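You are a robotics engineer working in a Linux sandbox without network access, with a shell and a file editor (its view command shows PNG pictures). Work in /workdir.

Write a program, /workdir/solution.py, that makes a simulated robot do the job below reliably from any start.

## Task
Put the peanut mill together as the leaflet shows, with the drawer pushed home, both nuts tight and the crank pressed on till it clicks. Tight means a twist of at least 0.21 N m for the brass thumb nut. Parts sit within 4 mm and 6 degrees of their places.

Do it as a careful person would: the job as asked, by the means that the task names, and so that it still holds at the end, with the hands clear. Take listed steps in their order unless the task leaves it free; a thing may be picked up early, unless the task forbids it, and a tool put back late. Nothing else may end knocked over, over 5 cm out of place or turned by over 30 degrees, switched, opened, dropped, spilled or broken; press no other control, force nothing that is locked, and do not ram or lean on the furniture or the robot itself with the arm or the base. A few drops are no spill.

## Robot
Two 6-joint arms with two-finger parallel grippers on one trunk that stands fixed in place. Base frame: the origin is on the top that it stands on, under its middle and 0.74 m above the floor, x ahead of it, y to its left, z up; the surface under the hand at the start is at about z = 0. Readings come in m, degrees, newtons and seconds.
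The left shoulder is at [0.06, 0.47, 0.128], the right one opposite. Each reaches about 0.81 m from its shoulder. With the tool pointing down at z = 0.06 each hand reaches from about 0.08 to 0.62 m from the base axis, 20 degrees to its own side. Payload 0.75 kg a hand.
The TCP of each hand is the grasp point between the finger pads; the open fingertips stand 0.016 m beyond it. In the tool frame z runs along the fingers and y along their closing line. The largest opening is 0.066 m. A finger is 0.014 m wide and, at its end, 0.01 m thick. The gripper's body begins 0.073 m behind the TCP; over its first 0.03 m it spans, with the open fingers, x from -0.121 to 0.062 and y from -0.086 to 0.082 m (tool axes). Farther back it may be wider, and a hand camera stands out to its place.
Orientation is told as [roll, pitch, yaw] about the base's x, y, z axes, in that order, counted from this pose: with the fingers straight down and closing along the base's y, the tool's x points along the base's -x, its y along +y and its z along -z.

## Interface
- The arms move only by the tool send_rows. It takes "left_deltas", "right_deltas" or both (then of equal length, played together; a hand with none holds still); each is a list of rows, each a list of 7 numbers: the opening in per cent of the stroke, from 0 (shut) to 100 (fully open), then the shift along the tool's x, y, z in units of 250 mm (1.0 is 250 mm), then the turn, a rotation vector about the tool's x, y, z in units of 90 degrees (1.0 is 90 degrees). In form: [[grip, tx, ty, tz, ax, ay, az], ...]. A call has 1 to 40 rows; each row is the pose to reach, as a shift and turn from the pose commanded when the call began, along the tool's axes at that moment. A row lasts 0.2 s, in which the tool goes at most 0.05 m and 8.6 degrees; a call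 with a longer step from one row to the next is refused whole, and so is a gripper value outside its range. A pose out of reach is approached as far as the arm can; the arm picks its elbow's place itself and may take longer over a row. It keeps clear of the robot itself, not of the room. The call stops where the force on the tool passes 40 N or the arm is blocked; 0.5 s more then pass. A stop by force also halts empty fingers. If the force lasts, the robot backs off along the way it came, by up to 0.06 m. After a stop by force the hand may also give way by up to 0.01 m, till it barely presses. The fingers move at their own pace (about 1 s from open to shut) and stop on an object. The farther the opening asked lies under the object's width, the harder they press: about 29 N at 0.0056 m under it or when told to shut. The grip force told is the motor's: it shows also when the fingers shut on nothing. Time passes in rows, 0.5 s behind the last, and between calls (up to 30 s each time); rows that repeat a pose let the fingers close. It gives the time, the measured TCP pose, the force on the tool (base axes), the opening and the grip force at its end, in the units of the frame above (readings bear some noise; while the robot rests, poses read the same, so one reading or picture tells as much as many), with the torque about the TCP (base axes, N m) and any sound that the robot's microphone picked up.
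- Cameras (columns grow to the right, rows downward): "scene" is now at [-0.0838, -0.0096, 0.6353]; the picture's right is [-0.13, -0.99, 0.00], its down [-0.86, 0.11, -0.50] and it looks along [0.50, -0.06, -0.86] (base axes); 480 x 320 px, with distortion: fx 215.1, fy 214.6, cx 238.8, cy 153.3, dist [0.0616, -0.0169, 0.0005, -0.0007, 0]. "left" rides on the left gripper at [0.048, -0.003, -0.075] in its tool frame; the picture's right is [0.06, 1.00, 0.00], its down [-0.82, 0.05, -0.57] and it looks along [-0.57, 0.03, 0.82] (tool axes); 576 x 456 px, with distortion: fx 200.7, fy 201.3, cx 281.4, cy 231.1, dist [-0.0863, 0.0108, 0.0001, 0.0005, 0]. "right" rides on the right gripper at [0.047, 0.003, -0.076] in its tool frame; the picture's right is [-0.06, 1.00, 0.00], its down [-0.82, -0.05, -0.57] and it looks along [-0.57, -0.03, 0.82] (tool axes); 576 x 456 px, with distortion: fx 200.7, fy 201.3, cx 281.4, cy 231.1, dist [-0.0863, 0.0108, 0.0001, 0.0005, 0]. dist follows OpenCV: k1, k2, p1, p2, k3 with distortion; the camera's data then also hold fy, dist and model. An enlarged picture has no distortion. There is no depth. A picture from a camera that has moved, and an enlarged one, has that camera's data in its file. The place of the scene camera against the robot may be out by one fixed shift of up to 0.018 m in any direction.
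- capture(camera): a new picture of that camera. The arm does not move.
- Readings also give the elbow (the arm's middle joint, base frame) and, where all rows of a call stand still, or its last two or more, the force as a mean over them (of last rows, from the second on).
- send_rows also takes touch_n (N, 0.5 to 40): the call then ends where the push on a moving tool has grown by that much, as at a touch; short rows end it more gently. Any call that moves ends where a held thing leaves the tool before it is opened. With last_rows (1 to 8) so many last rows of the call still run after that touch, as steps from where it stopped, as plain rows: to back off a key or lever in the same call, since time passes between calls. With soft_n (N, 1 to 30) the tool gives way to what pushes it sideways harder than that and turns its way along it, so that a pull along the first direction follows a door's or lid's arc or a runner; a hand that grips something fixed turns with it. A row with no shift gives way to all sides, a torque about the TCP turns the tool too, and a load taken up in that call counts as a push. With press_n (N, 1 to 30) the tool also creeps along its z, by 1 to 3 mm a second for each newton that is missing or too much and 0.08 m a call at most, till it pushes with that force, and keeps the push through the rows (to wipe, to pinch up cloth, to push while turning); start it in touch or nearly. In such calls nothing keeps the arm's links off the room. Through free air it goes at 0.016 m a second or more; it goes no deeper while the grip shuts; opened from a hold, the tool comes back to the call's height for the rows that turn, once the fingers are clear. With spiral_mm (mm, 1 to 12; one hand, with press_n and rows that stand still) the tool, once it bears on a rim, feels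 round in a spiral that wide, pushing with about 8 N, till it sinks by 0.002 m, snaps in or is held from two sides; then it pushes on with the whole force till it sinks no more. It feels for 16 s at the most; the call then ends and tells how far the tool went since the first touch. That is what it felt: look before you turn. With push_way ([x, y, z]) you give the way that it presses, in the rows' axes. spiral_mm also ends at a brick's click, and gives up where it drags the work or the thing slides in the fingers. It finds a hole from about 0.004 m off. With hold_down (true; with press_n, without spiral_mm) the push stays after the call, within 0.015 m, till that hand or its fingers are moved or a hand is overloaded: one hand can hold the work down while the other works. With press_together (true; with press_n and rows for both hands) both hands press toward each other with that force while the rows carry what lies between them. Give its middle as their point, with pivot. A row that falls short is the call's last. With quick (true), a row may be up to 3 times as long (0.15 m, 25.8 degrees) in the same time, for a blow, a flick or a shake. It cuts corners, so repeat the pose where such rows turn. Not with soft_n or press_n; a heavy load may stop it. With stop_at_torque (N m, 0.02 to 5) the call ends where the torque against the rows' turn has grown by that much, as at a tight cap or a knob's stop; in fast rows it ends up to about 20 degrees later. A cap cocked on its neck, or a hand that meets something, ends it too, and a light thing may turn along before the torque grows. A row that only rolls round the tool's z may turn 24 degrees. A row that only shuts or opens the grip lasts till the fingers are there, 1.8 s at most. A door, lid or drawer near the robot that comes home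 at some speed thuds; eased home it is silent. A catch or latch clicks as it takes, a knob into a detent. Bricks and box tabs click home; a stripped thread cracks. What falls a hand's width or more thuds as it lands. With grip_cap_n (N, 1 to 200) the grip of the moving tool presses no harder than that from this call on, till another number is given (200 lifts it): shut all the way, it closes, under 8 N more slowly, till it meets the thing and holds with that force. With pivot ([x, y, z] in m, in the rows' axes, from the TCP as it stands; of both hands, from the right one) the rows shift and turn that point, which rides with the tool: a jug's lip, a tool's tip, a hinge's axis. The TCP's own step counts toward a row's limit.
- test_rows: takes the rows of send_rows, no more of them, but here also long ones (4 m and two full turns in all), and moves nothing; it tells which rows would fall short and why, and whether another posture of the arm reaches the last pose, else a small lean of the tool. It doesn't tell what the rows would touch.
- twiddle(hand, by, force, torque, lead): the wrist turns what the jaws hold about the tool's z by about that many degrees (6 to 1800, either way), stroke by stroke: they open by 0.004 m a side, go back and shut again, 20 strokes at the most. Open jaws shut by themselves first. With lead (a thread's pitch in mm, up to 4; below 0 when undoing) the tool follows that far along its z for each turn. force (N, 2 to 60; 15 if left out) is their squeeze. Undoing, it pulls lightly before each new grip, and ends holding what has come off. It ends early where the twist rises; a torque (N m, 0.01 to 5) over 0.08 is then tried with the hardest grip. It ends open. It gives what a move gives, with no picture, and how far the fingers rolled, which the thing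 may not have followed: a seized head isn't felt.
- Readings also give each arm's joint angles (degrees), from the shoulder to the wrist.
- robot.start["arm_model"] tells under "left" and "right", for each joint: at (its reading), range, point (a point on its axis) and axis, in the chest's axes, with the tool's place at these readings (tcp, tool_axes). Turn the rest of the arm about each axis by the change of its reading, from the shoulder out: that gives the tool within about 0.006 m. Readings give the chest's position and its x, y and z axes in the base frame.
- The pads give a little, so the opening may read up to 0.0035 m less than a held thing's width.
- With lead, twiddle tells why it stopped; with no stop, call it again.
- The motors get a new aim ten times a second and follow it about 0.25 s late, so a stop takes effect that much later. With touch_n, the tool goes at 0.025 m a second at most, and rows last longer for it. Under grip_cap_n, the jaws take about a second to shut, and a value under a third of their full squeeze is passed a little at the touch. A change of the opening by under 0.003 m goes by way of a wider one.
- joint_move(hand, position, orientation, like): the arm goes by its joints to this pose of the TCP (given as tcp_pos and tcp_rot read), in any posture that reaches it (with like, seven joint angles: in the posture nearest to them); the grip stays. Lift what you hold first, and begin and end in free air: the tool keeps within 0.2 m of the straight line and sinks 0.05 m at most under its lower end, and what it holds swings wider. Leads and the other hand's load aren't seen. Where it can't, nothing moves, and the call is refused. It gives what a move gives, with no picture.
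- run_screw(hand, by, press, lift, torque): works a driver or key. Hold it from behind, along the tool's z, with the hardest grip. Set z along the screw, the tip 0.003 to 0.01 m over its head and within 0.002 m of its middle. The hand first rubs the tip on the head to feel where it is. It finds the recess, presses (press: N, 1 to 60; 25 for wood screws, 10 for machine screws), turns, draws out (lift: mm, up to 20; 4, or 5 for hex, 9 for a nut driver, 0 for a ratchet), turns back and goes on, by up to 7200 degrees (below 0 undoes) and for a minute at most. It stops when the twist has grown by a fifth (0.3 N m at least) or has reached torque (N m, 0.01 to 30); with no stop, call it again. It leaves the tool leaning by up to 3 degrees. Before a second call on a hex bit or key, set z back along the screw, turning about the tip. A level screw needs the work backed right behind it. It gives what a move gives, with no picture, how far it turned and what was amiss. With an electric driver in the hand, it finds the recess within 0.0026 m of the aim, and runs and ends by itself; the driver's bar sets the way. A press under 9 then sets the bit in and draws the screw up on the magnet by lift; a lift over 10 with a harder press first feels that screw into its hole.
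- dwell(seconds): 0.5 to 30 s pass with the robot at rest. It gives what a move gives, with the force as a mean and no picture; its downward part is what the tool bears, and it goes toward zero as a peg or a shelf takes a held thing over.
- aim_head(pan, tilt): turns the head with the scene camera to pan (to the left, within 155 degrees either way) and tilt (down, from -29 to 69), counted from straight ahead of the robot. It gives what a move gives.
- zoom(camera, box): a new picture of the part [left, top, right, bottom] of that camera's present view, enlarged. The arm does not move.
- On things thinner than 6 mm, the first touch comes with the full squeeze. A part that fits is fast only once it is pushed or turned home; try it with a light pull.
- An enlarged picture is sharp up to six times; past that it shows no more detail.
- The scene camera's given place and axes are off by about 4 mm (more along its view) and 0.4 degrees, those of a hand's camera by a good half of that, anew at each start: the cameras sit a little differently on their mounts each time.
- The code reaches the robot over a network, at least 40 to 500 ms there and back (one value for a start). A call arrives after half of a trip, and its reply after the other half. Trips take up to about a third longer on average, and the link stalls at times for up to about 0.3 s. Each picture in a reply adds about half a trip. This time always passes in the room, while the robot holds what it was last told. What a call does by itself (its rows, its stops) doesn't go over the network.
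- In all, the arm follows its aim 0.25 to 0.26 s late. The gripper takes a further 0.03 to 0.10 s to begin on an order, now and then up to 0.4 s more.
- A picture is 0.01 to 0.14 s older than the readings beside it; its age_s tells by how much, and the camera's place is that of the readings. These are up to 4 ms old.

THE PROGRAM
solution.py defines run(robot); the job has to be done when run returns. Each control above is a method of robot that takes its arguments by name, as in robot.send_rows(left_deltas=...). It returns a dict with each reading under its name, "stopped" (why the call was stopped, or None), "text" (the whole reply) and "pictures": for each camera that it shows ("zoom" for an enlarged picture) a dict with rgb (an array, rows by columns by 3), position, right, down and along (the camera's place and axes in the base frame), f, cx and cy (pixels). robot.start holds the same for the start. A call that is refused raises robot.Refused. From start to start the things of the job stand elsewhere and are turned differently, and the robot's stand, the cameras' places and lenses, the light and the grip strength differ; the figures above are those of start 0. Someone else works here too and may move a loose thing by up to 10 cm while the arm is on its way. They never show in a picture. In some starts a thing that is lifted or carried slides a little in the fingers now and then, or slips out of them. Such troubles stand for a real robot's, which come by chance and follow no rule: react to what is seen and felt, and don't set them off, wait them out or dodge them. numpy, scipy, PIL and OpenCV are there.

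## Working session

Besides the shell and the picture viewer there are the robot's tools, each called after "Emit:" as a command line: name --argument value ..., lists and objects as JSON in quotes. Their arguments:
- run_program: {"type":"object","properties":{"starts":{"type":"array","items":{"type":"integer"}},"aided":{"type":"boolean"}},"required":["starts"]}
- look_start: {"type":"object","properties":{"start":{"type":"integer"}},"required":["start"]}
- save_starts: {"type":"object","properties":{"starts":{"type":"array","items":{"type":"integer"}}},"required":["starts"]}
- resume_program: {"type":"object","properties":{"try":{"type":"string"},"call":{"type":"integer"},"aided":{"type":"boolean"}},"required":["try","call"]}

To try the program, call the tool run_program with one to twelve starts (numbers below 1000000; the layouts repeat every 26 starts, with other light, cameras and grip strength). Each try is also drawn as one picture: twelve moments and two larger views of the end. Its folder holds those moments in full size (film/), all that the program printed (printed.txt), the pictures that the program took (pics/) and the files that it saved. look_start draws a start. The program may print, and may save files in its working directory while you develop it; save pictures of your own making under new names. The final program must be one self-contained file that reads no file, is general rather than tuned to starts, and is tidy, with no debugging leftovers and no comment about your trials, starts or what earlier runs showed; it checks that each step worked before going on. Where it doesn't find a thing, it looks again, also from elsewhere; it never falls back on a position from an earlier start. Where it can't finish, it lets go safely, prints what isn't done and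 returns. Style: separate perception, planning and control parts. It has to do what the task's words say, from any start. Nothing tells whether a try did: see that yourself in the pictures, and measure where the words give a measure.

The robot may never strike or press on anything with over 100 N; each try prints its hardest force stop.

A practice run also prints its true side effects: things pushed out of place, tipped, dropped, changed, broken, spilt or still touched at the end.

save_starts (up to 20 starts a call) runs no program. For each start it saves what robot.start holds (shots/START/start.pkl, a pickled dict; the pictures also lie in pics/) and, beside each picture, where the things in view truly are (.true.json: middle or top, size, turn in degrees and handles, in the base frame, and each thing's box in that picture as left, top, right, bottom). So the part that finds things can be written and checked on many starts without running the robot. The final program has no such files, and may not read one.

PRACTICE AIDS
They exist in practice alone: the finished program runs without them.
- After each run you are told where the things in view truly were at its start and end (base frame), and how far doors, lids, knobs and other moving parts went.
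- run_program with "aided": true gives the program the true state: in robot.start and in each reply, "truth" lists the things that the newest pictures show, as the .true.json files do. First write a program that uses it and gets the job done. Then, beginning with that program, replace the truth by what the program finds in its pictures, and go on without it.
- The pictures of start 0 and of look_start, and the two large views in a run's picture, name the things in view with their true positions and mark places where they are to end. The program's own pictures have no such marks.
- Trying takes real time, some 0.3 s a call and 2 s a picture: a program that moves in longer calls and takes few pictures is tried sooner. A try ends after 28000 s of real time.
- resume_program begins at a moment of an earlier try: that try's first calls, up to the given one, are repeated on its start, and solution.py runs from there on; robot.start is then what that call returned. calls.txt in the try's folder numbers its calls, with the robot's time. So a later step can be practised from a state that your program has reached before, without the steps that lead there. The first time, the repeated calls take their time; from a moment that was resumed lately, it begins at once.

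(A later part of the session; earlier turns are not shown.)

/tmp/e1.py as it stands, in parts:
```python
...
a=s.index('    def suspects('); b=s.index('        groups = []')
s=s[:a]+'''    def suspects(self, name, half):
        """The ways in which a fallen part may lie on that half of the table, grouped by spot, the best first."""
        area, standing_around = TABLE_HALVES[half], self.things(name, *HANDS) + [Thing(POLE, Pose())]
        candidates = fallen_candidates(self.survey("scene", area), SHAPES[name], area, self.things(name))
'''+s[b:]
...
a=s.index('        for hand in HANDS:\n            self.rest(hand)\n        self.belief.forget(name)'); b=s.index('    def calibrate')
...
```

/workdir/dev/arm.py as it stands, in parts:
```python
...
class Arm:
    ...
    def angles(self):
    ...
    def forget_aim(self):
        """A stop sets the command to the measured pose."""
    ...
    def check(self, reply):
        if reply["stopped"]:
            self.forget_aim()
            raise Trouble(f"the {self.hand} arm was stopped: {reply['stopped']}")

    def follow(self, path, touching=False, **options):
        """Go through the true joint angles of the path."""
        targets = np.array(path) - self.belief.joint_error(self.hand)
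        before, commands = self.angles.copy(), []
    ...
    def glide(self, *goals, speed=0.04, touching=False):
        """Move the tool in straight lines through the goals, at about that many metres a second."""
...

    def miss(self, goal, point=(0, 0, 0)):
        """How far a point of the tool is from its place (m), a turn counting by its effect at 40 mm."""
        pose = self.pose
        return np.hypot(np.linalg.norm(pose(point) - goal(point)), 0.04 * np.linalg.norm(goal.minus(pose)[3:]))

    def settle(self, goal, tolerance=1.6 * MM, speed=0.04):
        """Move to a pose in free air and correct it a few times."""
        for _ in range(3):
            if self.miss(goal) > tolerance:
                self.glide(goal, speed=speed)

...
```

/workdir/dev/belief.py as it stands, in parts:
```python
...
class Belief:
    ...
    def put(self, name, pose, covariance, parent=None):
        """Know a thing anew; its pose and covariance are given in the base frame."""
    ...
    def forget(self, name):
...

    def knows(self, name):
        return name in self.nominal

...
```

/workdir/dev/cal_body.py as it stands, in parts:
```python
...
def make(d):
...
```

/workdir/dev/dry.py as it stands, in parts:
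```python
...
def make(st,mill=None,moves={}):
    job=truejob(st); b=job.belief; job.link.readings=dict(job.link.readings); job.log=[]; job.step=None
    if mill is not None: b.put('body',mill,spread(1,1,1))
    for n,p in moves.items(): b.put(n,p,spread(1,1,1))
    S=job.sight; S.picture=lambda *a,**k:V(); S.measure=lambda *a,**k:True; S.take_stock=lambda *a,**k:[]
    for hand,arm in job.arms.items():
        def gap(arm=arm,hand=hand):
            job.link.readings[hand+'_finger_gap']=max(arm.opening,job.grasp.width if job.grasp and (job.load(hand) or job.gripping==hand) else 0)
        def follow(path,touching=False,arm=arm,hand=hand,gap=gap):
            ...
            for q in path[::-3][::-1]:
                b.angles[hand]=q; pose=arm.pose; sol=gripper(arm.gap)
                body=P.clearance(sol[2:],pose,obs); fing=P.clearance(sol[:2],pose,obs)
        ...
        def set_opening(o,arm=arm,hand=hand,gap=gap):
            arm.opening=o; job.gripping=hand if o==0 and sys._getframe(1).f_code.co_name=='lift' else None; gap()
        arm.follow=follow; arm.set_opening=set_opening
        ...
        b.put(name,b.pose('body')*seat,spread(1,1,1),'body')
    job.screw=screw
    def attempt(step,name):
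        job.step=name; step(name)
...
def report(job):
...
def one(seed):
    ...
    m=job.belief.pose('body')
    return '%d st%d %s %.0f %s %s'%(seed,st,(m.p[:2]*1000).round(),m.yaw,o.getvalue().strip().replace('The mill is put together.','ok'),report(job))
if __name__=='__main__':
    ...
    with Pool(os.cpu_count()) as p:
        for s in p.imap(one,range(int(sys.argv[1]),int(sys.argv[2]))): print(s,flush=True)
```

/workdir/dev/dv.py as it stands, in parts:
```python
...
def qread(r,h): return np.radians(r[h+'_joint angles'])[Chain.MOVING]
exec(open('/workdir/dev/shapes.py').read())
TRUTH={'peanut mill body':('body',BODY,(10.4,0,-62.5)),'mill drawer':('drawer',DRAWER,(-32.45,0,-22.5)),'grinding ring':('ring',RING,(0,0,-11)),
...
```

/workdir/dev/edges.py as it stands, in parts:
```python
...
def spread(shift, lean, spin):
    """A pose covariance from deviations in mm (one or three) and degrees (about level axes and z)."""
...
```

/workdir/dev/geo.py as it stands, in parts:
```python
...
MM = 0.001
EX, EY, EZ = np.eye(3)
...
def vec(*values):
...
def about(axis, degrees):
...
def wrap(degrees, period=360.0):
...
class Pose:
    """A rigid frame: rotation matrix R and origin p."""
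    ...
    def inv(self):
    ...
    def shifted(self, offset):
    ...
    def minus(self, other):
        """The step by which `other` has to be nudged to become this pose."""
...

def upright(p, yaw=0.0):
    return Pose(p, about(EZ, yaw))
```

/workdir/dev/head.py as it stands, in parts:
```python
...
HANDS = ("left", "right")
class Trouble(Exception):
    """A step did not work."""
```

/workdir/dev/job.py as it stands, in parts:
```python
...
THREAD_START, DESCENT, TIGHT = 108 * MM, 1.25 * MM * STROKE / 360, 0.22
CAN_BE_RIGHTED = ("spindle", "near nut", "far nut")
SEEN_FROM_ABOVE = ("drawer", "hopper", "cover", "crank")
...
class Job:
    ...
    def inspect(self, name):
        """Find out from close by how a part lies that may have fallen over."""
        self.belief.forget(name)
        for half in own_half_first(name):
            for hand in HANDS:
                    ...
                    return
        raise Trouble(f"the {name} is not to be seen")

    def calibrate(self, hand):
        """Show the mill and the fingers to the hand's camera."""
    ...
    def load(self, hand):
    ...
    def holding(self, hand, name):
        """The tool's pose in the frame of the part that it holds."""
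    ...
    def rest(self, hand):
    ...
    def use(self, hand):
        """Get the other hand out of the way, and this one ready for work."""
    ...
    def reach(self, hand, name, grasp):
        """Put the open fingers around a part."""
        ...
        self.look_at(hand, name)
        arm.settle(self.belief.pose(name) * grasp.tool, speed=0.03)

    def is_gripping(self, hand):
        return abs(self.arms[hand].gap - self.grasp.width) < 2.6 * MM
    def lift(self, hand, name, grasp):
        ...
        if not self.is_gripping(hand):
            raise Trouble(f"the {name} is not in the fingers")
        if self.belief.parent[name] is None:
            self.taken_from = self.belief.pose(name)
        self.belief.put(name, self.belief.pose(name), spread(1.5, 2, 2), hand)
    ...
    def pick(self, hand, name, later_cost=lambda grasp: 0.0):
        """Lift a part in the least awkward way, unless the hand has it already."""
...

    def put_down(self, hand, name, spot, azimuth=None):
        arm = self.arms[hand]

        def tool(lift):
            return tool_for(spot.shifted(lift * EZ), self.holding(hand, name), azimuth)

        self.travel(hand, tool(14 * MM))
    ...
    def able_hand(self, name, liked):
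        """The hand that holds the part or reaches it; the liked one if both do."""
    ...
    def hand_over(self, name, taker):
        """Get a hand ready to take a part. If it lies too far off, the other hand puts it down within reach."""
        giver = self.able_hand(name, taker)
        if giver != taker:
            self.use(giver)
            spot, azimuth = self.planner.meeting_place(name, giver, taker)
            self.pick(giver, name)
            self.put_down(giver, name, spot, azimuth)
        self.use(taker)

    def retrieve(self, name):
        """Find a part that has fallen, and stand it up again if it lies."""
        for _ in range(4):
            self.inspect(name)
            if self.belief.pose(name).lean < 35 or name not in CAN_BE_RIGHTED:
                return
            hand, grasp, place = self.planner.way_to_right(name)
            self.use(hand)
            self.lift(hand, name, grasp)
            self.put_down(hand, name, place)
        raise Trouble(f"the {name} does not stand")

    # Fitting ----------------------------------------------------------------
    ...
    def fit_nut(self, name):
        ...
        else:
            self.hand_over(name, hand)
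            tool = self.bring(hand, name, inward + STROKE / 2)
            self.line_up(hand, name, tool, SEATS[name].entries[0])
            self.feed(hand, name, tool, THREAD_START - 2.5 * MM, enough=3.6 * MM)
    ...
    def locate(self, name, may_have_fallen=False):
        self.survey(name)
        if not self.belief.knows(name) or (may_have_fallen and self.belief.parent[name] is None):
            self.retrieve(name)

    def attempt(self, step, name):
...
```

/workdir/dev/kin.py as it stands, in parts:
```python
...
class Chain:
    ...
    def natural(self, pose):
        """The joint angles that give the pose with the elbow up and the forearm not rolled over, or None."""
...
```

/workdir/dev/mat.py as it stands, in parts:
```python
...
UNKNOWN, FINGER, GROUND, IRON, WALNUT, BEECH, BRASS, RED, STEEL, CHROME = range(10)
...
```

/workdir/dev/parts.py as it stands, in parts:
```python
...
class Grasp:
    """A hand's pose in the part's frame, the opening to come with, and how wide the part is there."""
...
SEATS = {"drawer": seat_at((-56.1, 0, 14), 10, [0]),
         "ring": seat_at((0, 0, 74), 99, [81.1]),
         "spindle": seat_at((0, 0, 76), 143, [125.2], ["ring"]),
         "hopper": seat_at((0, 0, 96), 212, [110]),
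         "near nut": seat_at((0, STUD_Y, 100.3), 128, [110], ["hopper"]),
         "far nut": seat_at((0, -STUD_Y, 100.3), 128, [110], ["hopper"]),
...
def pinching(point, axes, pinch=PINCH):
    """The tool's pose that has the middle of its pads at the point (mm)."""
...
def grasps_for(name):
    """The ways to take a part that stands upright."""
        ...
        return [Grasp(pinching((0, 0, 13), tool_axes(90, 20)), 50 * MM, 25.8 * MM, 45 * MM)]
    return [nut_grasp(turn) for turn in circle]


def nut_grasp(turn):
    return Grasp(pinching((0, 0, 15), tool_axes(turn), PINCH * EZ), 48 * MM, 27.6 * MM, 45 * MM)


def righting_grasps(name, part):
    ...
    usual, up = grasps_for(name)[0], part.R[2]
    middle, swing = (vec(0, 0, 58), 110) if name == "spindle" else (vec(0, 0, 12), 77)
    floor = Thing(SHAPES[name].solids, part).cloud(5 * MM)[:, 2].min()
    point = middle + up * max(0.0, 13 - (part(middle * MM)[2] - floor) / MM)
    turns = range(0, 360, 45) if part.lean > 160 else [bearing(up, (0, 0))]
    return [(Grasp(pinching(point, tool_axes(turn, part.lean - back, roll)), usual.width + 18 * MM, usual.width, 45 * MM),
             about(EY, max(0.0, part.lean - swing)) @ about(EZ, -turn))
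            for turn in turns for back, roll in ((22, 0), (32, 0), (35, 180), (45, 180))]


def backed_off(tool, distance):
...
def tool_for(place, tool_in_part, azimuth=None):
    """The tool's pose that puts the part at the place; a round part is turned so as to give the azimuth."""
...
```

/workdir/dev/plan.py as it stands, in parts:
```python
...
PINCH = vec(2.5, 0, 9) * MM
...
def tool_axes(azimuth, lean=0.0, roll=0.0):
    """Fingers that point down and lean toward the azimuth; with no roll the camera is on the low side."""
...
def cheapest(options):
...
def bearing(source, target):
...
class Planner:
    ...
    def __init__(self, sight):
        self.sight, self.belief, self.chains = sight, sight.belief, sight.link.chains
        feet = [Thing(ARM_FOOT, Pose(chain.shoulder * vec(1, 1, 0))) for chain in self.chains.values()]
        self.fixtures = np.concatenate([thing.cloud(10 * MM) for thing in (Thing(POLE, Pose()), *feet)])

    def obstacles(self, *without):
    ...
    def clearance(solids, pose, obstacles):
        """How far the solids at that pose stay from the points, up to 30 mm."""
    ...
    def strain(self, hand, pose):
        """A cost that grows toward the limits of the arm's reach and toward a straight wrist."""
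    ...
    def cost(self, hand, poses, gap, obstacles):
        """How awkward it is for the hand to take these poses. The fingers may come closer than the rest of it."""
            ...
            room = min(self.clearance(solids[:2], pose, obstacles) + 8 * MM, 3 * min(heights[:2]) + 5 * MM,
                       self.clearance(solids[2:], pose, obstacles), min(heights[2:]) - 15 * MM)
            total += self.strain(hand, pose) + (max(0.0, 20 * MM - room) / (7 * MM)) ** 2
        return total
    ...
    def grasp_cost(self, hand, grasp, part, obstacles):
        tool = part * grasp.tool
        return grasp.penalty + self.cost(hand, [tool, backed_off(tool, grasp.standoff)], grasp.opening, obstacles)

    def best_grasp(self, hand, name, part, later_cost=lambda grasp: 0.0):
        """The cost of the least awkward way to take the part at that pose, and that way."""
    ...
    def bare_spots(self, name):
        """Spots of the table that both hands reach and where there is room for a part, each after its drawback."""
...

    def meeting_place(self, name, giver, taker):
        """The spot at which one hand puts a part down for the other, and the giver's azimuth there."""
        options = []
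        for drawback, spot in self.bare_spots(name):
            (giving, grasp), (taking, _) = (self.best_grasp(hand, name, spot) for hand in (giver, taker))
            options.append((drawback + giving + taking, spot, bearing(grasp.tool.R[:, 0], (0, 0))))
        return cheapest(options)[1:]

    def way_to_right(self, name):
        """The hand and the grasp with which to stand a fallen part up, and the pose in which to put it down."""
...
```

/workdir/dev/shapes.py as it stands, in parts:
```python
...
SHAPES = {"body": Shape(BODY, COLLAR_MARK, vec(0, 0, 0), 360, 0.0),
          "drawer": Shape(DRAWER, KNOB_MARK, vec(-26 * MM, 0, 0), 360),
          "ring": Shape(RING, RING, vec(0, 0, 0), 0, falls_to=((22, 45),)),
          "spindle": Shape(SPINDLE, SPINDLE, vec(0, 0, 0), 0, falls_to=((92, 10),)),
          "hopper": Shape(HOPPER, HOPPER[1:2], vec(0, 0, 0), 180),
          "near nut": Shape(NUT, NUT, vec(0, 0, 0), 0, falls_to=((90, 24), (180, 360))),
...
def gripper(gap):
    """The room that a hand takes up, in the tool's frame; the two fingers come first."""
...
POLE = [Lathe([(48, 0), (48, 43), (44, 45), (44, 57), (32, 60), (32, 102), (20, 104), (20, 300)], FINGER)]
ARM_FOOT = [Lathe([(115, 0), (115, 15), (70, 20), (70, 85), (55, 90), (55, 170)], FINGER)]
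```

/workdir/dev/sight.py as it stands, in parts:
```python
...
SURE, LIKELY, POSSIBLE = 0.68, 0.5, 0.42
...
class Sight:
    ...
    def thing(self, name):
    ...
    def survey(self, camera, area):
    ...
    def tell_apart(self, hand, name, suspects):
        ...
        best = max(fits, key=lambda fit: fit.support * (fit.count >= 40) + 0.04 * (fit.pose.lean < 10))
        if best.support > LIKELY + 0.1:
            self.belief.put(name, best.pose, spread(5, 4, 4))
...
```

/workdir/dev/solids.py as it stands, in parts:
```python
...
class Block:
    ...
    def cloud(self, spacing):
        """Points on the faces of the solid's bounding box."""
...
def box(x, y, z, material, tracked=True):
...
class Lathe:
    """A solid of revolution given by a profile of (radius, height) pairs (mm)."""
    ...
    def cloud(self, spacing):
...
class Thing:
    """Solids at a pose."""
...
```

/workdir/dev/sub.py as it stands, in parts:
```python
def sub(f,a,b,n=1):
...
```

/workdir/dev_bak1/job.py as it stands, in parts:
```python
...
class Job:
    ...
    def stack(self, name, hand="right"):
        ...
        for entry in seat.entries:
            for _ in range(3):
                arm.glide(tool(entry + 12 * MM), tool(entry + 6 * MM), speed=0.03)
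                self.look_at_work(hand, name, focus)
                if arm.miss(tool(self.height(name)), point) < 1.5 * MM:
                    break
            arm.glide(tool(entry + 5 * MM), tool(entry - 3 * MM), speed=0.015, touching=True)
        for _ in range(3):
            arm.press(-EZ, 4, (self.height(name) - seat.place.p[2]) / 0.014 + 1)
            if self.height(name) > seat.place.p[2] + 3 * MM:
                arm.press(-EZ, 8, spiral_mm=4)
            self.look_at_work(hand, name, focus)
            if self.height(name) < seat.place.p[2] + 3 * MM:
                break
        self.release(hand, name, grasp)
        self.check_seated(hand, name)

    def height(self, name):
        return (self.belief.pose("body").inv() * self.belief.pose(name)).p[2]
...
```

```bash
cd /workdir; cat > /tmp/b.py <<'E'
import sys; sys.path.insert(0,"/workdir/dev"); from off import *
from scipy.optimize import least_squares
D=[Pose(*a) for a,b,g,p in pickle.load(open('/tmp/probe2.pkl','rb')) if not p]; n=len(D)
D+=[Pose(*a) for a,b,g,p in pickle.load(open('/workdir/runs/036_start0/probe.pkl','rb'))]
sh=vec(.06,.47,0); ang=np.radians(np.arange(-140,0,1.5))
def res(x):
    a0,a1,b0,b1,zl,H,R,R2=x
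    pts=np.concatenate([np.c_[r*np.cos(ang),r*np.sin(ang),np.full(len(ang),z)] for r,zs in ((R,np.linspace(0,H,9)),(R-15,[H]),(R-30,[H]),(R2,np.linspace(H,170,9))) for z in zs])*MM+sh
    out=[]
    for P in D:
        l=P.inv()(pts)/MM; d=np.maximum(vec(a0,b0,-110)-l,l-vec(a1,b1,zl)); out.append((np.linalg.norm(np.maximum(d,0),axis=1)+np.minimum(d.max(1),0)).min())
    return np.array(out)-1.5
r=least_squares(res,[-35,35,-72,72,-10,80,100,45],loss='soft_l1',f_scale=3,diff_step=.02); print(r.x)
e=res(r.x); print(np.percentile(e[:n],[0,5,25,50,75,95,100]),np.percentile(e[n:],[0,5,25,50,75,95,100]))
for P,v in zip(D,e):
    if abs(v)>9: print(round(v),(P.p*1000).round(),round(wrap(bearing(P.R[:,0],(0,0))-bearing(sh,P.p))),round(180-P.lean))
E
OMP_NUM_THREADS=1 python3 /tmp/b.py | head -50
```

```text
[-25.39  20.13 -55.02  54.18 -36.21 114.3  115.25  52.29]
[-17.1  -10.35  -4.06  -0.22   3.33  16.89  75.33] [-11.52  -8.3   -3.61  -0.71   3.06   6.31  11.41]
-10 [124. 323.  50.] -64 0
11 [ 12. 360. 110.] 131 0
11 [ 24. 366. 110.] 123 25
-10 [131. 367.  30.] 160 15
-11 [ 94. 355.  50.] 171 15
23 [134. 351. 110.] 165 15
-16 [ 39. 332.  50.] 9 15
73 [220. 284.  22.] 172 15
13 [ 32. 277.  22.] 111 15
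-13 [ 82. 301.  50.] -63 25
32 [ -3. 270.  22.] 75 25
21 [200. 383.  22.] 171 0
-17 [148. 361.  50.] 149 0
20 [177. 314.  22.] -79 25
-14 [140. 343.  50.] -49 0
75 [ 96. 228.  22.] 177 15
17 [ -3. 275.  22.] -53 15
11 [115. 283.  22.] -9 25
17 [ -3. 291.  22.] 98 0
12 [ 63. 270.  30.] 16 25
-16 [ 80. 372. 110.] 123 15
-9 [ 94. 314.  50.] 98 25
11 [ 19. 316.  28.] 165 0
11 [ 19. 316.  28.] 165 0
-11 [134. 343.  28.] 150 0
-11 [134. 343.  28.] 150 0
-11 [130. 349.  28.] 150 8
-9 [130. 348.  28.] -46 15
-12 [130. 348.  28.] 134 15
-10 [127. 354.  28.] 149 15
-10 [121. 364.  28.] 164 15
```

```bash
cd /workdir; cp -r dev dev_bak5; cd dev; cat > /tmp/ed.py <<'E'
from sub import sub
sub('shapes.py','''(55, 90), (55, 170)], FINGER)]''','''(55, 90), (55, 170)], FINGER)]

# The rough shapes of a hand and of a foot that the robot itself keeps apart.
HAND_GUARD = [box((-24, 21), (-55, 55), (-110, -36), FINGER)]
FOOT_GUARD = [Lathe([(115, 0), (115, 114), (52, 114), (52, 170)], FINGER)]''')
sub('plan.py','''        feet = [Thing(ARM_FOOT, Pose(chain.shoulder * vec(1, 1, 0))) for chain in self.chains.values()]
        self.fixtures = np.concatenate([thing.cloud(10 * MM) for thing in (Thing(POLE, Pose()), *feet)])
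''','''        feet, guards = ([Thing(solids, Pose(chain.shoulder * vec(1, 1, 0))) for chain in self.chains.values()]
                        for solids in (ARM_FOOT, FOOT_GUARD))
        self.fixtures = np.concatenate([thing.cloud(10 * MM) for thing in (Thing(POLE, Pose()), *feet)])
        self.guards = np.concatenate([thing.cloud(10 * MM) for thing in guards])
        self.failed_grasps = []
''')
sub('plan.py','''                       self.clearance(solids[2:], pose, obstacles), min(heights[2:]) - 15 * MM)
''','''                       self.clearance(solids[2:], pose, obstacles), min(heights[2:]) - 15 * MM,
                       2 * self.clearance(HAND_GUARD, pose, self.guards))
''')
sub('plan.py','''        return grasp.penalty + self.cost(hand, [tool, backed_off(tool, grasp.standoff)], grasp.opening, obstacles)
''','''        failures = sum(apart(tool, failed) < 18 * MM for failed in self.failed_grasps)
        return grasp.penalty + 3 * failures + self.cost(
            hand, [tool, backed_off(tool, grasp.standoff)], grasp.opening, obstacles)
''')
sub('plan.py','''    def meeting_place(self, name, giver, taker):
        """The spot at which one hand puts a part down for the other, and the giver's azimuth there."""
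        options = []
        for drawback, spot in self.bare_spots(name):
            (giving, grasp), (taking, _) = (self.best_grasp(hand, name, spot) for hand in (giver, taker))
            options.append((drawback + giving + taking, spot, bearing(grasp.tool.R[:, 0], (0, 0))))
        return cheapest(options)[1:]
''','''    def meeting_place(self, name, giver, grasp, taker):
        """The pose in which a hand puts down a part, held with that grasp, for the taker."""
        obstacles, options = self.obstacles(name, *HANDS), []
        for drawback, spot in self.bare_spots(name):
            taking = self.best_grasp(taker, name, spot)[0]
            for place in (upright(spot.p, yaw) for yaw in range(0, 360, 15)):
                options.append((drawback + taking + self.grasp_cost(giver, grasp, place, obstacles), place))
        return cheapest(options)[1]
''')
sub('geo.py','''def upright(p, yaw=0.0):''','''def apart(a, b):
    """How far two poses are apart (m), a turn counting by its effect at 40 mm."""
    return np.linalg.norm(a.minus(b) * vec(1, 1, 1, 0.04, 0.04, 0.04))


def upright(p, yaw=0.0):''')
sub('arm.py','''    def miss(self, goal, point=(0, 0, 0)):
        """How far a point of the tool is from its place (m), a turn counting by its effect at 40 mm."""
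        pose = self.pose
        return np.hypot(np.linalg.norm(pose(point) - goal(point)), 0.04 * np.linalg.norm(goal.minus(pose)[3:]))

''','')
sub('arm.py','''if self.miss(goal) > tolerance:''','''if apart(self.pose, goal) > tolerance:''')
sub('arm.py','''            raise Trouble(f"the {self.hand} arm was stopped: {reply['stopped']}")
''','''            raise Trouble(f"the {self.hand} arm was stopped: {reply['stopped']}")
        if "out of reach" in reply["text"]:
            self.forget_aim()
            raise Trouble(f"the {self.hand} arm fell short")
''')
sub('parts.py','''    return [nut_grasp(turn) for turn in circle]


def nut_grasp(turn):
    return Grasp(pinching((0, 0, 15), tool_axes(turn), PINCH * EZ), 48 * MM, 27.6 * MM, 45 * MM)
''','''    return [nut_grasp(turn, lean) for lean in (0, -12, -22) for turn in circle]


def nut_grasp(turn, lean=0):
    """Only a grasp from straight above serves for screwing; a leaning one gets a nut out of a tight corner."""
    return Grasp(pinching((0, 0, 15), tool_axes(turn, lean), PINCH * EZ), 48 * MM, 27.6 * MM, 45 * MM, abs(lean) / 6)
''')
sub('parts.py','''    middle, swing = (vec(0, 0, 58), 110) if name == "spindle" else (vec(0, 0, 12), 77)
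    floor = Thing(SHAPES[name].solids, part).cloud(5 * MM)[:, 2].min()
    point = middle + up * max(0.0, 13 - (part(middle * MM)[2] - floor) / MM)
    turns = range(0, 360, 45) if part.lean > 160 else [bearing(up, (0, 0))]
    return [(Grasp(pinching(point, tool_axes(turn, part.lean - back, roll)), usual.width + 18 * MM, usual.width, 45 * MM),
             about(EY, max(0.0, part.lean - swing)) @ about(EZ, -turn))
            for turn in turns for back, roll in ((22, 0), (32, 0), (35, 180), (45, 180))]
''','''    heights, swing = ((58, 42, 74, 90), 110) if name == "spindle" else ((12,), 77)
    floor = Thing(SHAPES[name].solids, part).cloud(5 * MM)[:, 2].min()
    points = [height * EZ + up * max(0.0, 13 - (part(height * MM * EZ)[2] - floor) / MM) for height in heights]
    turns = range(0, 360, 45) if part.lean > 160 else [bearing(up, (0, 0))]
    return [(Grasp(pinching(point, tool_axes(turn, part.lean - back, roll)), usual.width + 18 * MM, usual.width, 45 * MM),
             about(EY, max(0.0, part.lean - swing)) @ about(EZ, -turn))
            for point in points for turn in turns for back, roll in ((22, 0), (32, 0), (35, 180), (45, 180))]
''')
sub('sight.py','''        if best.support > LIKELY + 0.1:''','''        if best.support > (SURE + 0.07 if name == "spindle" else LIKELY + 0.05):''')
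sub('job.py','''        """Find out from close by how a part lies that may have fallen over."""
        self.belief.forget(name)
''','''        """Find out from close by how a part lies that may have fallen over."""
''')
sub('job.py','''                    return
        raise Trouble(f"the {name} is not to be seen")
''','''                    return
''')
sub('job.py','''        arm.settle(self.belief.pose(name) * grasp.tool, speed=0.03)

    def is_gripping''','''        goal = self.belief.pose(name) * grasp.tool
        self.planner.failed_grasps.append(goal)
        arm.glide(goal, speed=0.03, touching=True)
        if (goal.p - arm.pose.p) @ goal.R[:, 2] > 5 * MM:
            raise Trouble(f"the fingers do not get down to the {name}")
        arm.settle(goal, speed=0.03)

    def is_gripping''')
sub('job.py','''            raise Trouble(f"the {name} is not in the fingers")
''','''            raise Trouble(f"the {name} is not in the fingers")
        self.planner.failed_grasps.clear()
''')
sub('job.py','''    def put_down(self, hand, name, spot, azimuth=None):
        arm = self.arms[hand]

        def tool(lift):
            return tool_for(spot.shifted(lift * EZ), self.holding(hand, name), azimuth)
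''','''    def put_down(self, hand, name, place):
        arm = self.arms[hand]

        def tool(lift):
            return place.shifted(lift * EZ) * self.holding(hand, name)
''')
sub('job.py','''        """Get a hand ready to take a part. If it lies too far off, the other hand puts it down within reach."""
        giver = self.able_hand(name, taker)
        if giver != taker:
            self.use(giver)
            spot, azimuth = self.planner.meeting_place(name, giver, taker)
            self.pick(giver, name)
            self.put_down(giver, name, spot, azimuth)
        self.use(taker)

    def retrieve(self, name):
        """Find a part that has fallen, and stand it up again if it lies."""
        for _ in range(4):
            self.inspect(name)
            if self.belief.pose(name).lean < 35 or name not in CAN_BE_RIGHTED:
                return
            hand, grasp, place = self.planner.way_to_right(name)
            self.use(hand)
            self.lift(hand, name, grasp)
            self.put_down(hand, name, place)
        raise Trouble(f"the {name} does not stand")
''','''        """Get a nut into a hand, held from straight above. If it stands badly for that, it is moved first."""
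        giver = self.able_hand(name, taker)
        self.use(giver)
        self.pick(giver, name)
        if giver != taker or self.grasp.penalty:
            self.put_down(giver, name, self.planner.meeting_place(name, giver, self.grasp, taker))
            self.use(taker)
            self.pick(taker, name, lambda grasp: 100 * grasp.penalty)

    def stand_up(self, name):
        hand, grasp, place = self.planner.way_to_right(name)
        self.use(hand)
        self.lift(hand, name, grasp)
        self.put_down(hand, name, place)
        self.rest(hand)
        self.belief.forget(name)
        self.survey(name)
''')
sub('job.py','''        self.survey(name)
        if not self.belief.knows(name) or (may_have_fallen and self.belief.parent[name] is None):
            self.retrieve(name)
''','''        """Find a part; if it has fallen over, stand it up again."""
        self.survey(name)
        if not self.belief.knows(name) or (may_have_fallen and self.belief.parent[name] is None):
            self.inspect(name)
            if name in CAN_BE_RIGHTED and self.belief.knows(name) and self.belief.pose(name).lean > 35:
                self.stand_up(name)
        if not self.belief.knows(name):
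            raise Trouble(f"the {name} is not to be seen")
''')
E
python3 - <<'E'
import sys; sys.path.insert(0,'.'); exec(open('/tmp/ed.py').read())
E
sed -i 's/retrieve/stand_up/g' build.py; cat sub.py; cd ..; export OMP_NUM_THREADS=1 OPENBLAS_NUM_THREADS=1
python3 - <<'E'
import re
s=open('/workdir/dev/dry.py').read()
s=s.replace("    job.screw=screw\n","""    job.screw=screw; lift=job.lift; job.picks=[]
    def lift2(hand,name,g):
        t=b.pose(name)*g.tool; P=job.planner
        job.picks.append('%s%s c%.1f g%.0f%s'%(hand[0],name[:3],P.grasp_cost(hand,g,b.pose(name),P.obstacles(hand,name)),1000*P.clearance(HAND_GUARD,t,P.guards),' y%+.0f l%.0f'%(g.tool.p[1]*1000,180-t.lean) if name=='drawer' else ' l%.0f'%(180-t.lean) if 'nut' in name else '')); lift(hand,name,g)
    job.lift=lift2
""").replace("sys._getframe(1).f_code.co_name=='lift'","sys._getframe(1).f_code.co_name=='lift'").replace(",report(job))",",report(job)+[p for p in job.picks if 'dra' in p or 'nea' in p or 'far' in p or 'g30' not in p or 'c0' not in p])")
open('/workdir/dev/dry.py','w').write(s)
E
time python3 dev/dry.py 0 13
```

```text
def sub(f,a,b,n=1):
    f='/workdir/dev/'+f; s=open(f).read(); assert a in s,(f,a); open(f,'w').write(s.replace(a,b) if n==0 else s.replace(a,b,n))
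0 st0 [233.  69.] 0 ok ['drawer body 24 fing -3 pole 17', 'ring body 20 fing 2 pole 100', 'ldra c0.2 g30 y+38 l12', 'rspi c0.0 g12', 'lnea c0.0 g30 l0', 'lfar c0.0 g30 l0', 'rfar c7.8 g30 l0']
1 st1 [246.  62.] 13 ok ['drawer body 13 fing -3 pole 12', 'ring body 18 fing 1 pole 100', 'ldra c0.0 g25 y+38 l0', 'rspi c0.2 g12', 'lnea c0.1 g13 l0', 'lfar c0.0 g30 l0', 'rfar c7.8 g30 l0']
2 st2 [254.  35.] -9 ok ['drawer body 13 fing -3 pole 9', 'ring body 25 fing 2 pole 100', 'near nut body 5 fing 4 pole 100', 'ldra c0.3 g30 y-38 l0', 'rspi c0.0 g11', 'lnea c2.0 g11 l12', 'lnea c7.8 g30 l0', 'lfar c0.0 g27 l0', 'rfar c7.8 g30 l0']
3 st3 [236.  29.] -5 ok ['drawer body 13 fing -3 pole 9', 'ring body 25 fing 2 pole 100', 'ldra c0.3 g30 y-38 l0', 'rspi c0.0 g11', 'lnea c0.2 g17 l0', 'lfar c0.0 g30 l0', 'rfar c7.8 g30 l0']
4 st4 [233.  72.] -3 ok ['drawer body 22 fing -3 pole 18', 'ring body 20 fing 2 pole 100', 'ldra c0.2 g20 y+38 l12', 'rspi c0.0 g20', 'lnea c0.3 g10 l0', 'lfar c0.0 g30 l0', 'rfar c7.8 g30 l0']
5 st5 [217.  45.] 8 ok ['drawer body 6 fing -3 pole 12', 'ring body 24 fing 2 pole 100', 'far nut body 8 fing 2 pole 100', 'ldra c0.5 g30 y-38 l12', 'rspi c0.0 g12', 'lnea c0.1 g13 l0', 'lfar c0.0 g30 l0', 'rfar c8.1 g30 l0']
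6 st6 [244.  58.] -9 ok ['drawer body 25 fing -3 pole 25', 'ring body 18 fing 2 pole 100', 'ldra c0.2 g30 y+38 l12', 'rspi c0.0 g14', 'lnea c0.1 g19 l0', 'lfar c0.0 g30 l0', 'rfar c7.8 g30 l0']
7 st7 [248.  35.] -10 ok ['drawer body 28 fing -3 pole 22', 'ring body 24 fing 2 pole 100', 'ldra c0.2 g30 y+38 l12', 'rspi c0.0 g11', 'lnea c0.1 g29 l0', 'lfar c0.0 g30 l0', 'rfar c7.8 g30 l0']
8 st8 [251.  63.] -6 ok ['drawer body 13 fing -3 pole 8', 'ring body 25 fing 2 pole 100', 'ldra c0.3 g30 y-38 l0', 'rspi c0.0 g24', 'lnea c0.2 g12 l0', 'lfar c0.0 g30 l0', 'rfar c7.8 g30 l0']
9 st9 [244.  49.] -13 ok ['drawer body 20 fing -3 pole 23', 'ring body 24 fing 2 pole 100', 'ldra c0.2 g10 y+38 l12', 'rspi c0.0 g11', 'lnea c0.2 g11 l0', 'lfar c0.0 g30 l0', 'rfar c7.8 g30 l0']
10 st10 [243.  55.] -15 ok ['drawer body 17 fing -3 pole 29', 'ring body 17 fing 1 pole 100', 'far nut body 11 fing 1 pole 100', 'ldra c0.5 g30 y-38 l12', 'rspi c0.0 g10', 'lnea c0.1 g21 l0', 'lfar c0.0 g30 l0', 'rfar c7.8 g30 l0']
11 st11 [237.  34.] 1 ok ['drawer body 17 fing -3 pole 13', 'ring body 26 fing 2 pole 100', 'near nut body 5 fing 3 pole 100', 'ldra c0.2 g30 y+38 l12', 'rspi c0.0 g11', 'lnea c2.1 g9 l12', 'lnea c7.8 g30 l0', 'lfar c0.0 g13 l0', 'rfar c7.8 g30 l0']
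12 st12 [229.  60.] -10 ok ['drawer body 13 fing -3 pole 15', 'ring body 17 fing 2 pole 100', 'near nut body 4 fing -2 pole 100', 'far nut body 4 fing -2 pole 100', 'ldra c0.3 g30 y-38 l0', 'rspi c0.0 g16', 'lnea c2.0 g13 l12', 'lnea c8.4 g30 l0', 'lfar c0.0 g30 l0', 'rfar c8.4 g30 l0']
real	5m36.340s
user	10m25.802s
sys	0m2.058s
```

```bash
cd /workdir; export OMP_NUM_THREADS=1 OPENBLAS_NUM_THREADS=1; cat > /tmp/d.py <<'E'
import sys; sys.path.insert(0,"/workdir/dev"); from dry import *
for st in (12,0):
    job=make(st); P=job.planner; b=job.belief
    for n in ('drawer','ring','spindle','hopper'): b.put(n,b.pose('body')*SEATS[n].place,spread(1,1,1),'body')
    for d,spot in P.bare_spots('far nut')[:3]:
        print(st,(spot.p*1000).round(),round(d,1))
        for hand in HANDS:
            obs=P.obstacles(hand,'far nut')
            for c,g in sorted(((P.grasp_cost(hand,g,spot,obs),g) for g in grasps_for('far nut') if not g.penalty),key=lambda x:x[0])[:2]:
                t=spot*g.tool; sol=gripper(g.opening)
                print('  ',hand,round(c,1),round(bearing(t.R[:,0],(0,0))),[np.degrees(P.chains[hand].natural(x)).round() for x in (t,backed_off(t,g.standoff))],[round(P.strain(hand,x),1) for x in (t,backed_off(t,g.standoff))],[round(1000*P.clearance([s],t,obs)) for s in sol])
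E
python3 /tmp/d.py
```

```text
12 [90.  0.  0.] 3.5
   left 3.6 135 [array([  86.,   30.,   86.,   -0.,   64., -139.]), array([  86.,   27.,   83.,   -0.,   70., -139.])] [np.float64(0.0), np.float64(0.0)] [7, 0, 11, 16, 10, 8, 14]
   left 3.6 -135 [array([ 86.,  30.,  86.,  -0.,  64., -49.]), array([ 86.,  27.,  83.,  -0.,  70., -49.])] [np.float64(0.0), np.float64(0.0)] [0, 5, 11, 16, 10, 8, 14]
   right 3.6 135 [array([ 86.,  30.,  86.,  -0.,  64., -49.]), array([ 86.,  27.,  83.,  -0.,  70., -49.])] [np.float64(0.0), np.float64(0.0)] [7, 0, 11, 16, 10, 8, 14]
   right 3.6 -135 [array([  86.,   30.,   86.,   -0.,   63., -139.]), array([  86.,   27.,   83.,   -0.,   70., -139.])] [np.float64(0.0), np.float64(0.0)] [0, 5, 11, 16, 10, 8, 14]
12 [80.  0.  0.] 4.6
   left 9.9 -135 [array([ 88.,  30.,  86.,  -0.,  64., -47.]), array([ 88.,  27.,  83.,  -0.,  70., -47.])] [np.float64(0.0), np.float64(0.0)] [-6, 11, 4, 23, 3, 7, 7]
   left 9.9 135 [array([  88.,   30.,   86.,   -0.,   63., -137.]), array([  88.,   27.,   83.,   -0.,   70., -137.])] [np.float64(0.0), np.float64(0.0)] [14, -6, 4, 16, 3, 7, 7]
   right 9.9 -135 [array([  88.,   30.,   86.,   -0.,   63., -137.]), array([  88.,   27.,   83.,   -0.,   70., -137.])] [np.float64(0.0), np.float64(0.0)] [-6, 11, 4, 23, 3, 7, 7]
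   right 9.9 135 [array([ 88.,  30.,  86.,  -0.,  63., -47.]), array([ 88.,  27.,  83.,  -0.,  70., -47.])] [np.float64(0.0), np.float64(0.0)] [14, -6, 4, 16, 3, 7, 7]
12 [90. 15.  0.] 5.2
   left 5.0 -120 [array([ 86.,  28.,  91.,  -0.,  62., -34.]), array([ 86.,  24.,  87.,  -0.,  69., -34.])] [np.float64(0.0), np.float64(0.0)] [0, 6, 5, 28, 13, 10, 18]
   left 5.2 60 [array([ 86.,  28.,  91.,   0.,  62., 146.]), array([ 86.,  24.,  87.,   0.,  69., 146.])] [np.float64(0.0), np.float64(0.0)] [6, -1, 5, 16, 30, 25, 18]
   right 5.2 60 [array([86., 33., 82.,  0., 66., 26.]), array([86., 30., 78.,  0., 72., 26.])] [np.float64(0.0), np.float64(0.0)] [6, -1, 5, 16, 30, 25, 18]
   right 5.3 -120 [array([  86.,   33.,   82.,   -0.,   66., -154.]), array([  86.,   30.,   78.,   -0.,   72., -154.])] [np.float64(0.1), np.float64(0.1)] [0, 6, 5, 28, 13, 10, 18]
0 [100.   0.   0.] 2.2
   left 1.3 -45 [array([85., 30., 86.,  0., 64., 40.]), array([85., 27., 83.,  0., 71., 40.])] [np.float64(0.0), np.float64(0.0)] [6, 14, 17, 17, 30, 28, 21]
   left 1.8 -135 [array([ 85.,  30.,  86.,  -0.,  64., -50.]), array([ 85.,  27.,  83.,  -0.,  71., -50.])] [np.float64(0.0), np.float64(0.0)] [7, 11, 18, 16, 17, 11, 21]
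   right 1.3 -45 [array([ 85.,  30.,  86.,   0.,  64., 130.]), array([ 85.,  27.,  83.,   0.,  71., 130.])] [np.float64(0.0), np.float64(0.0)] [6, 14, 17, 17, 30, 28, 21]
   right 1.8 -135 [array([  85.,   30.,   86.,   -0.,   64., -140.]), array([  85.,   27.,   83.,   -0.,   71., -140.])] [np.float64(0.0), np.float64(0.0)] [7, 11, 18, 16, 17, 11, 21]
0 [90.  0.  0.] 2.6
   left 3.6 135 [array([  86.,   30.,   86.,   -0.,   63., -139.]), array([  86.,   27.,   83.,   -0.,   70., -139.])] [np.float64(0.0), np.float64(0.0)] [16, 0, 11, 25, 10, 8, 14]
   left 3.6 -135 [array([ 86.,  30.,  86.,  -0.,  64., -49.]), array([ 86.,  27.,  83.,  -0.,  70., -49.])] [np.float64(0.0), np.float64(0.0)] [0, 17, 11, 23, 10, 8, 14]
   right 3.6 135 [array([ 86.,  30.,  86.,  -0.,  64., -49.]), array([ 86.,  27.,  83.,  -0.,  71., -49.])] [np.float64(0.0), np.float64(0.0)] [16, 0, 11, 25, 10, 8, 14]
   right 3.6 -135 [array([  86.,   30.,   86.,   -0.,   64., -139.]), array([  86.,   27.,   83.,   -0.,   70., -139.])] [np.float64(0.0), np.float64(0.0)] [0, 17, 11, 23, 10, 8, 14]
0 [110.   0.   0.] 4.2
   left 1.2 -135 [array([ 84.,  30.,  86.,  -0.,  64., -51.]), array([ 84.,  27.,  82.,  -0.,  71., -51.])] [np.float64(0.0), np.float64(0.0)] [14, 4, 20, 16, 24, 18, 22]
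   left 2.9 -30 [array([84., 30., 86.,  0., 64., 54.]), array([84., 27., 82.,  0., 71., 54.])] [np.float64(0.0), np.float64(0.0)] [27, 11, 16, 15, 30, 9, 28]
   right 1.2 -135 [array([  84.,   30.,   86.,   -0.,   64., -141.]), array([  84.,   27.,   82.,   -0.,   71., -141.])] [np.float64(0.0), np.float64(0.0)] [14, 4, 20, 16, 24, 18, 22]
   right 2.9 -30 [array([ 84.,  30.,  86.,   0.,  64., 114.]), array([ 84.,  27.,  82.,   0.,  71., 114.])] [np.float64(0.0), np.float64(0.0)] [27, 11, 16, 15, 30, 9, 28]
```

```bash
cd /workdir/dev; export OMP_NUM_THREADS=1 OPENBLAS_NUM_THREADS=1; cat > /tmp/ed.py <<'E'
from sub import sub
sub('parts.py','''48 * MM, 27.6 * MM, 45 * MM, abs(lean) / 6)
''','''44 * MM, 27.6 * MM, 45 * MM, abs(lean) / 20)


def regrasp_cost(grasp):
    """A nut that is held with a lean has to be put down and taken anew."""
    return 7.0 * (grasp.penalty > 0)
''')
sub('plan.py','''self.best_grasp(taker, name, spot)[0]''','''self.best_grasp(taker, name, spot, regrasp_cost)[0]''')
sub('job.py','''        giver = self.able_hand(name, taker)
        self.use(giver)
        self.pick(giver, name)
        if giver != taker or self.grasp.penalty:
            self.put_down(giver, name, self.planner.meeting_place(name, giver, self.grasp, taker))
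            self.use(taker)
            self.pick(taker, name, lambda grasp: 100 * grasp.penalty)
''','''        for _ in range(3):
            giver = self.able_hand(name, taker)
            self.use(giver)
            self.pick(giver, name, lambda grasp: regrasp_cost(grasp) * (giver == taker))
            if giver == taker and not regrasp_cost(self.grasp):
                return
            self.put_down(giver, name, self.planner.meeting_place(name, giver, self.grasp, taker))
            self.rest(giver)
        raise Trouble(f"the {taker} hand cannot take the {name}")

    def choose_nuts(self):
        """The nuts are alike: the one that the left hand takes more easily becomes the near one."""
        if all(self.belief.knows(name) and self.belief.parent[name] is None for name in NUTS):
            near, far = (self.planner.best_grasp("left", name, self.belief.pose(name), regrasp_cost)[0] for name in NUTS)
            if far < near:
                self.belief.swap(*NUTS)
''')
sub('job.py','''        else:
            self.hand_over(name, hand)
''','''        else:
            self.choose_nuts()
            self.hand_over(name, hand)
''')
sub('job.py','''CAN_BE_RIGHTED = ("spindle", "near nut", "far nut")''','''NUTS = ("near nut", "far nut")
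CAN_BE_RIGHTED = ("spindle", *NUTS)''')
sub('belief.py','''    def knows(self, name):''','''    def swap(self, a, b):
        for table in (self.slots, self.nominal, self.parent):
            table[a], table[b] = table[b], table[a]

    def knows(self, name):''')
sub('dry.py','''                b.angles[hand]=q; pose''','''                if load and touching and job.step!=None and b.pose(load).p[2]<0.0005 and b.pose(load).p[0]<.17 and load!='drawer': break
                b.angles[hand]=q; pose''')
E
python3 - <<'E'
import sys; sys.path.insert(0,'.'); exec(open('/tmp/ed.py').read())
E
cd ..; sed -i 's/range(int(sys.argv\[1\]),int(sys.argv\[2\]))/map(int,sys.argv[1].split(",")) if "," in sys.argv[1] else range(int(sys.argv[1]),int(sys.argv[2]))/' dev/dry.py; time python3 dev/dry.py 2,11,12,5
```

```text
2 st2 [254.  35.] -9 ok ['drawer body 13 fing -3 pole 9', 'ring body 25 fing 2 pole 100', 'ldra c0.3 g30 y-38 l0', 'rspi c0.0 g11', 'lnea c0.0 g27 l0', 'lfar c0.6 g11 l12', 'rfar c1.1 g30 l0']
11 st11 [237.  34.] 1 ok ['drawer body 17 fing -3 pole 13', 'ring body 26 fing 2 pole 100', 'ldra c0.2 g30 y+38 l12', 'rspi c0.0 g11', 'lnea c0.0 g13 l0', 'lfar c0.7 g9 l12', 'rfar c2.9 g30 l0']
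12 st12 [229.  60.] -10 ok ['drawer body 13 fing -3 pole 15', 'ring body 17 fing 2 pole 100', 'far nut body 8 fing 0 pole 100', 'ldra c0.3 g30 y-38 l0', 'rspi c0.0 g16', 'lnea c0.0 g30 l0', 'lfar c0.6 g13 l12', 'rfar c3.4 g30 l0']
5 st5 [217.  45.] 8 ok ['drawer body 6 fing -3 pole 12', 'ring body 24 fing 2 pole 100', 'ldra c0.5 g30 y-38 l12', 'rspi c0.0 g12', 'lnea c0.0 g30 l0', 'lfar c0.1 g13 l0', 'rfar c2.1 g30 l0']
real	1m38.645s
user	3m7.136s
sys	0m0.810s
```

```bash
cd /workdir; python3 dev/build.py dev
```

```text
built 2220 lines
```

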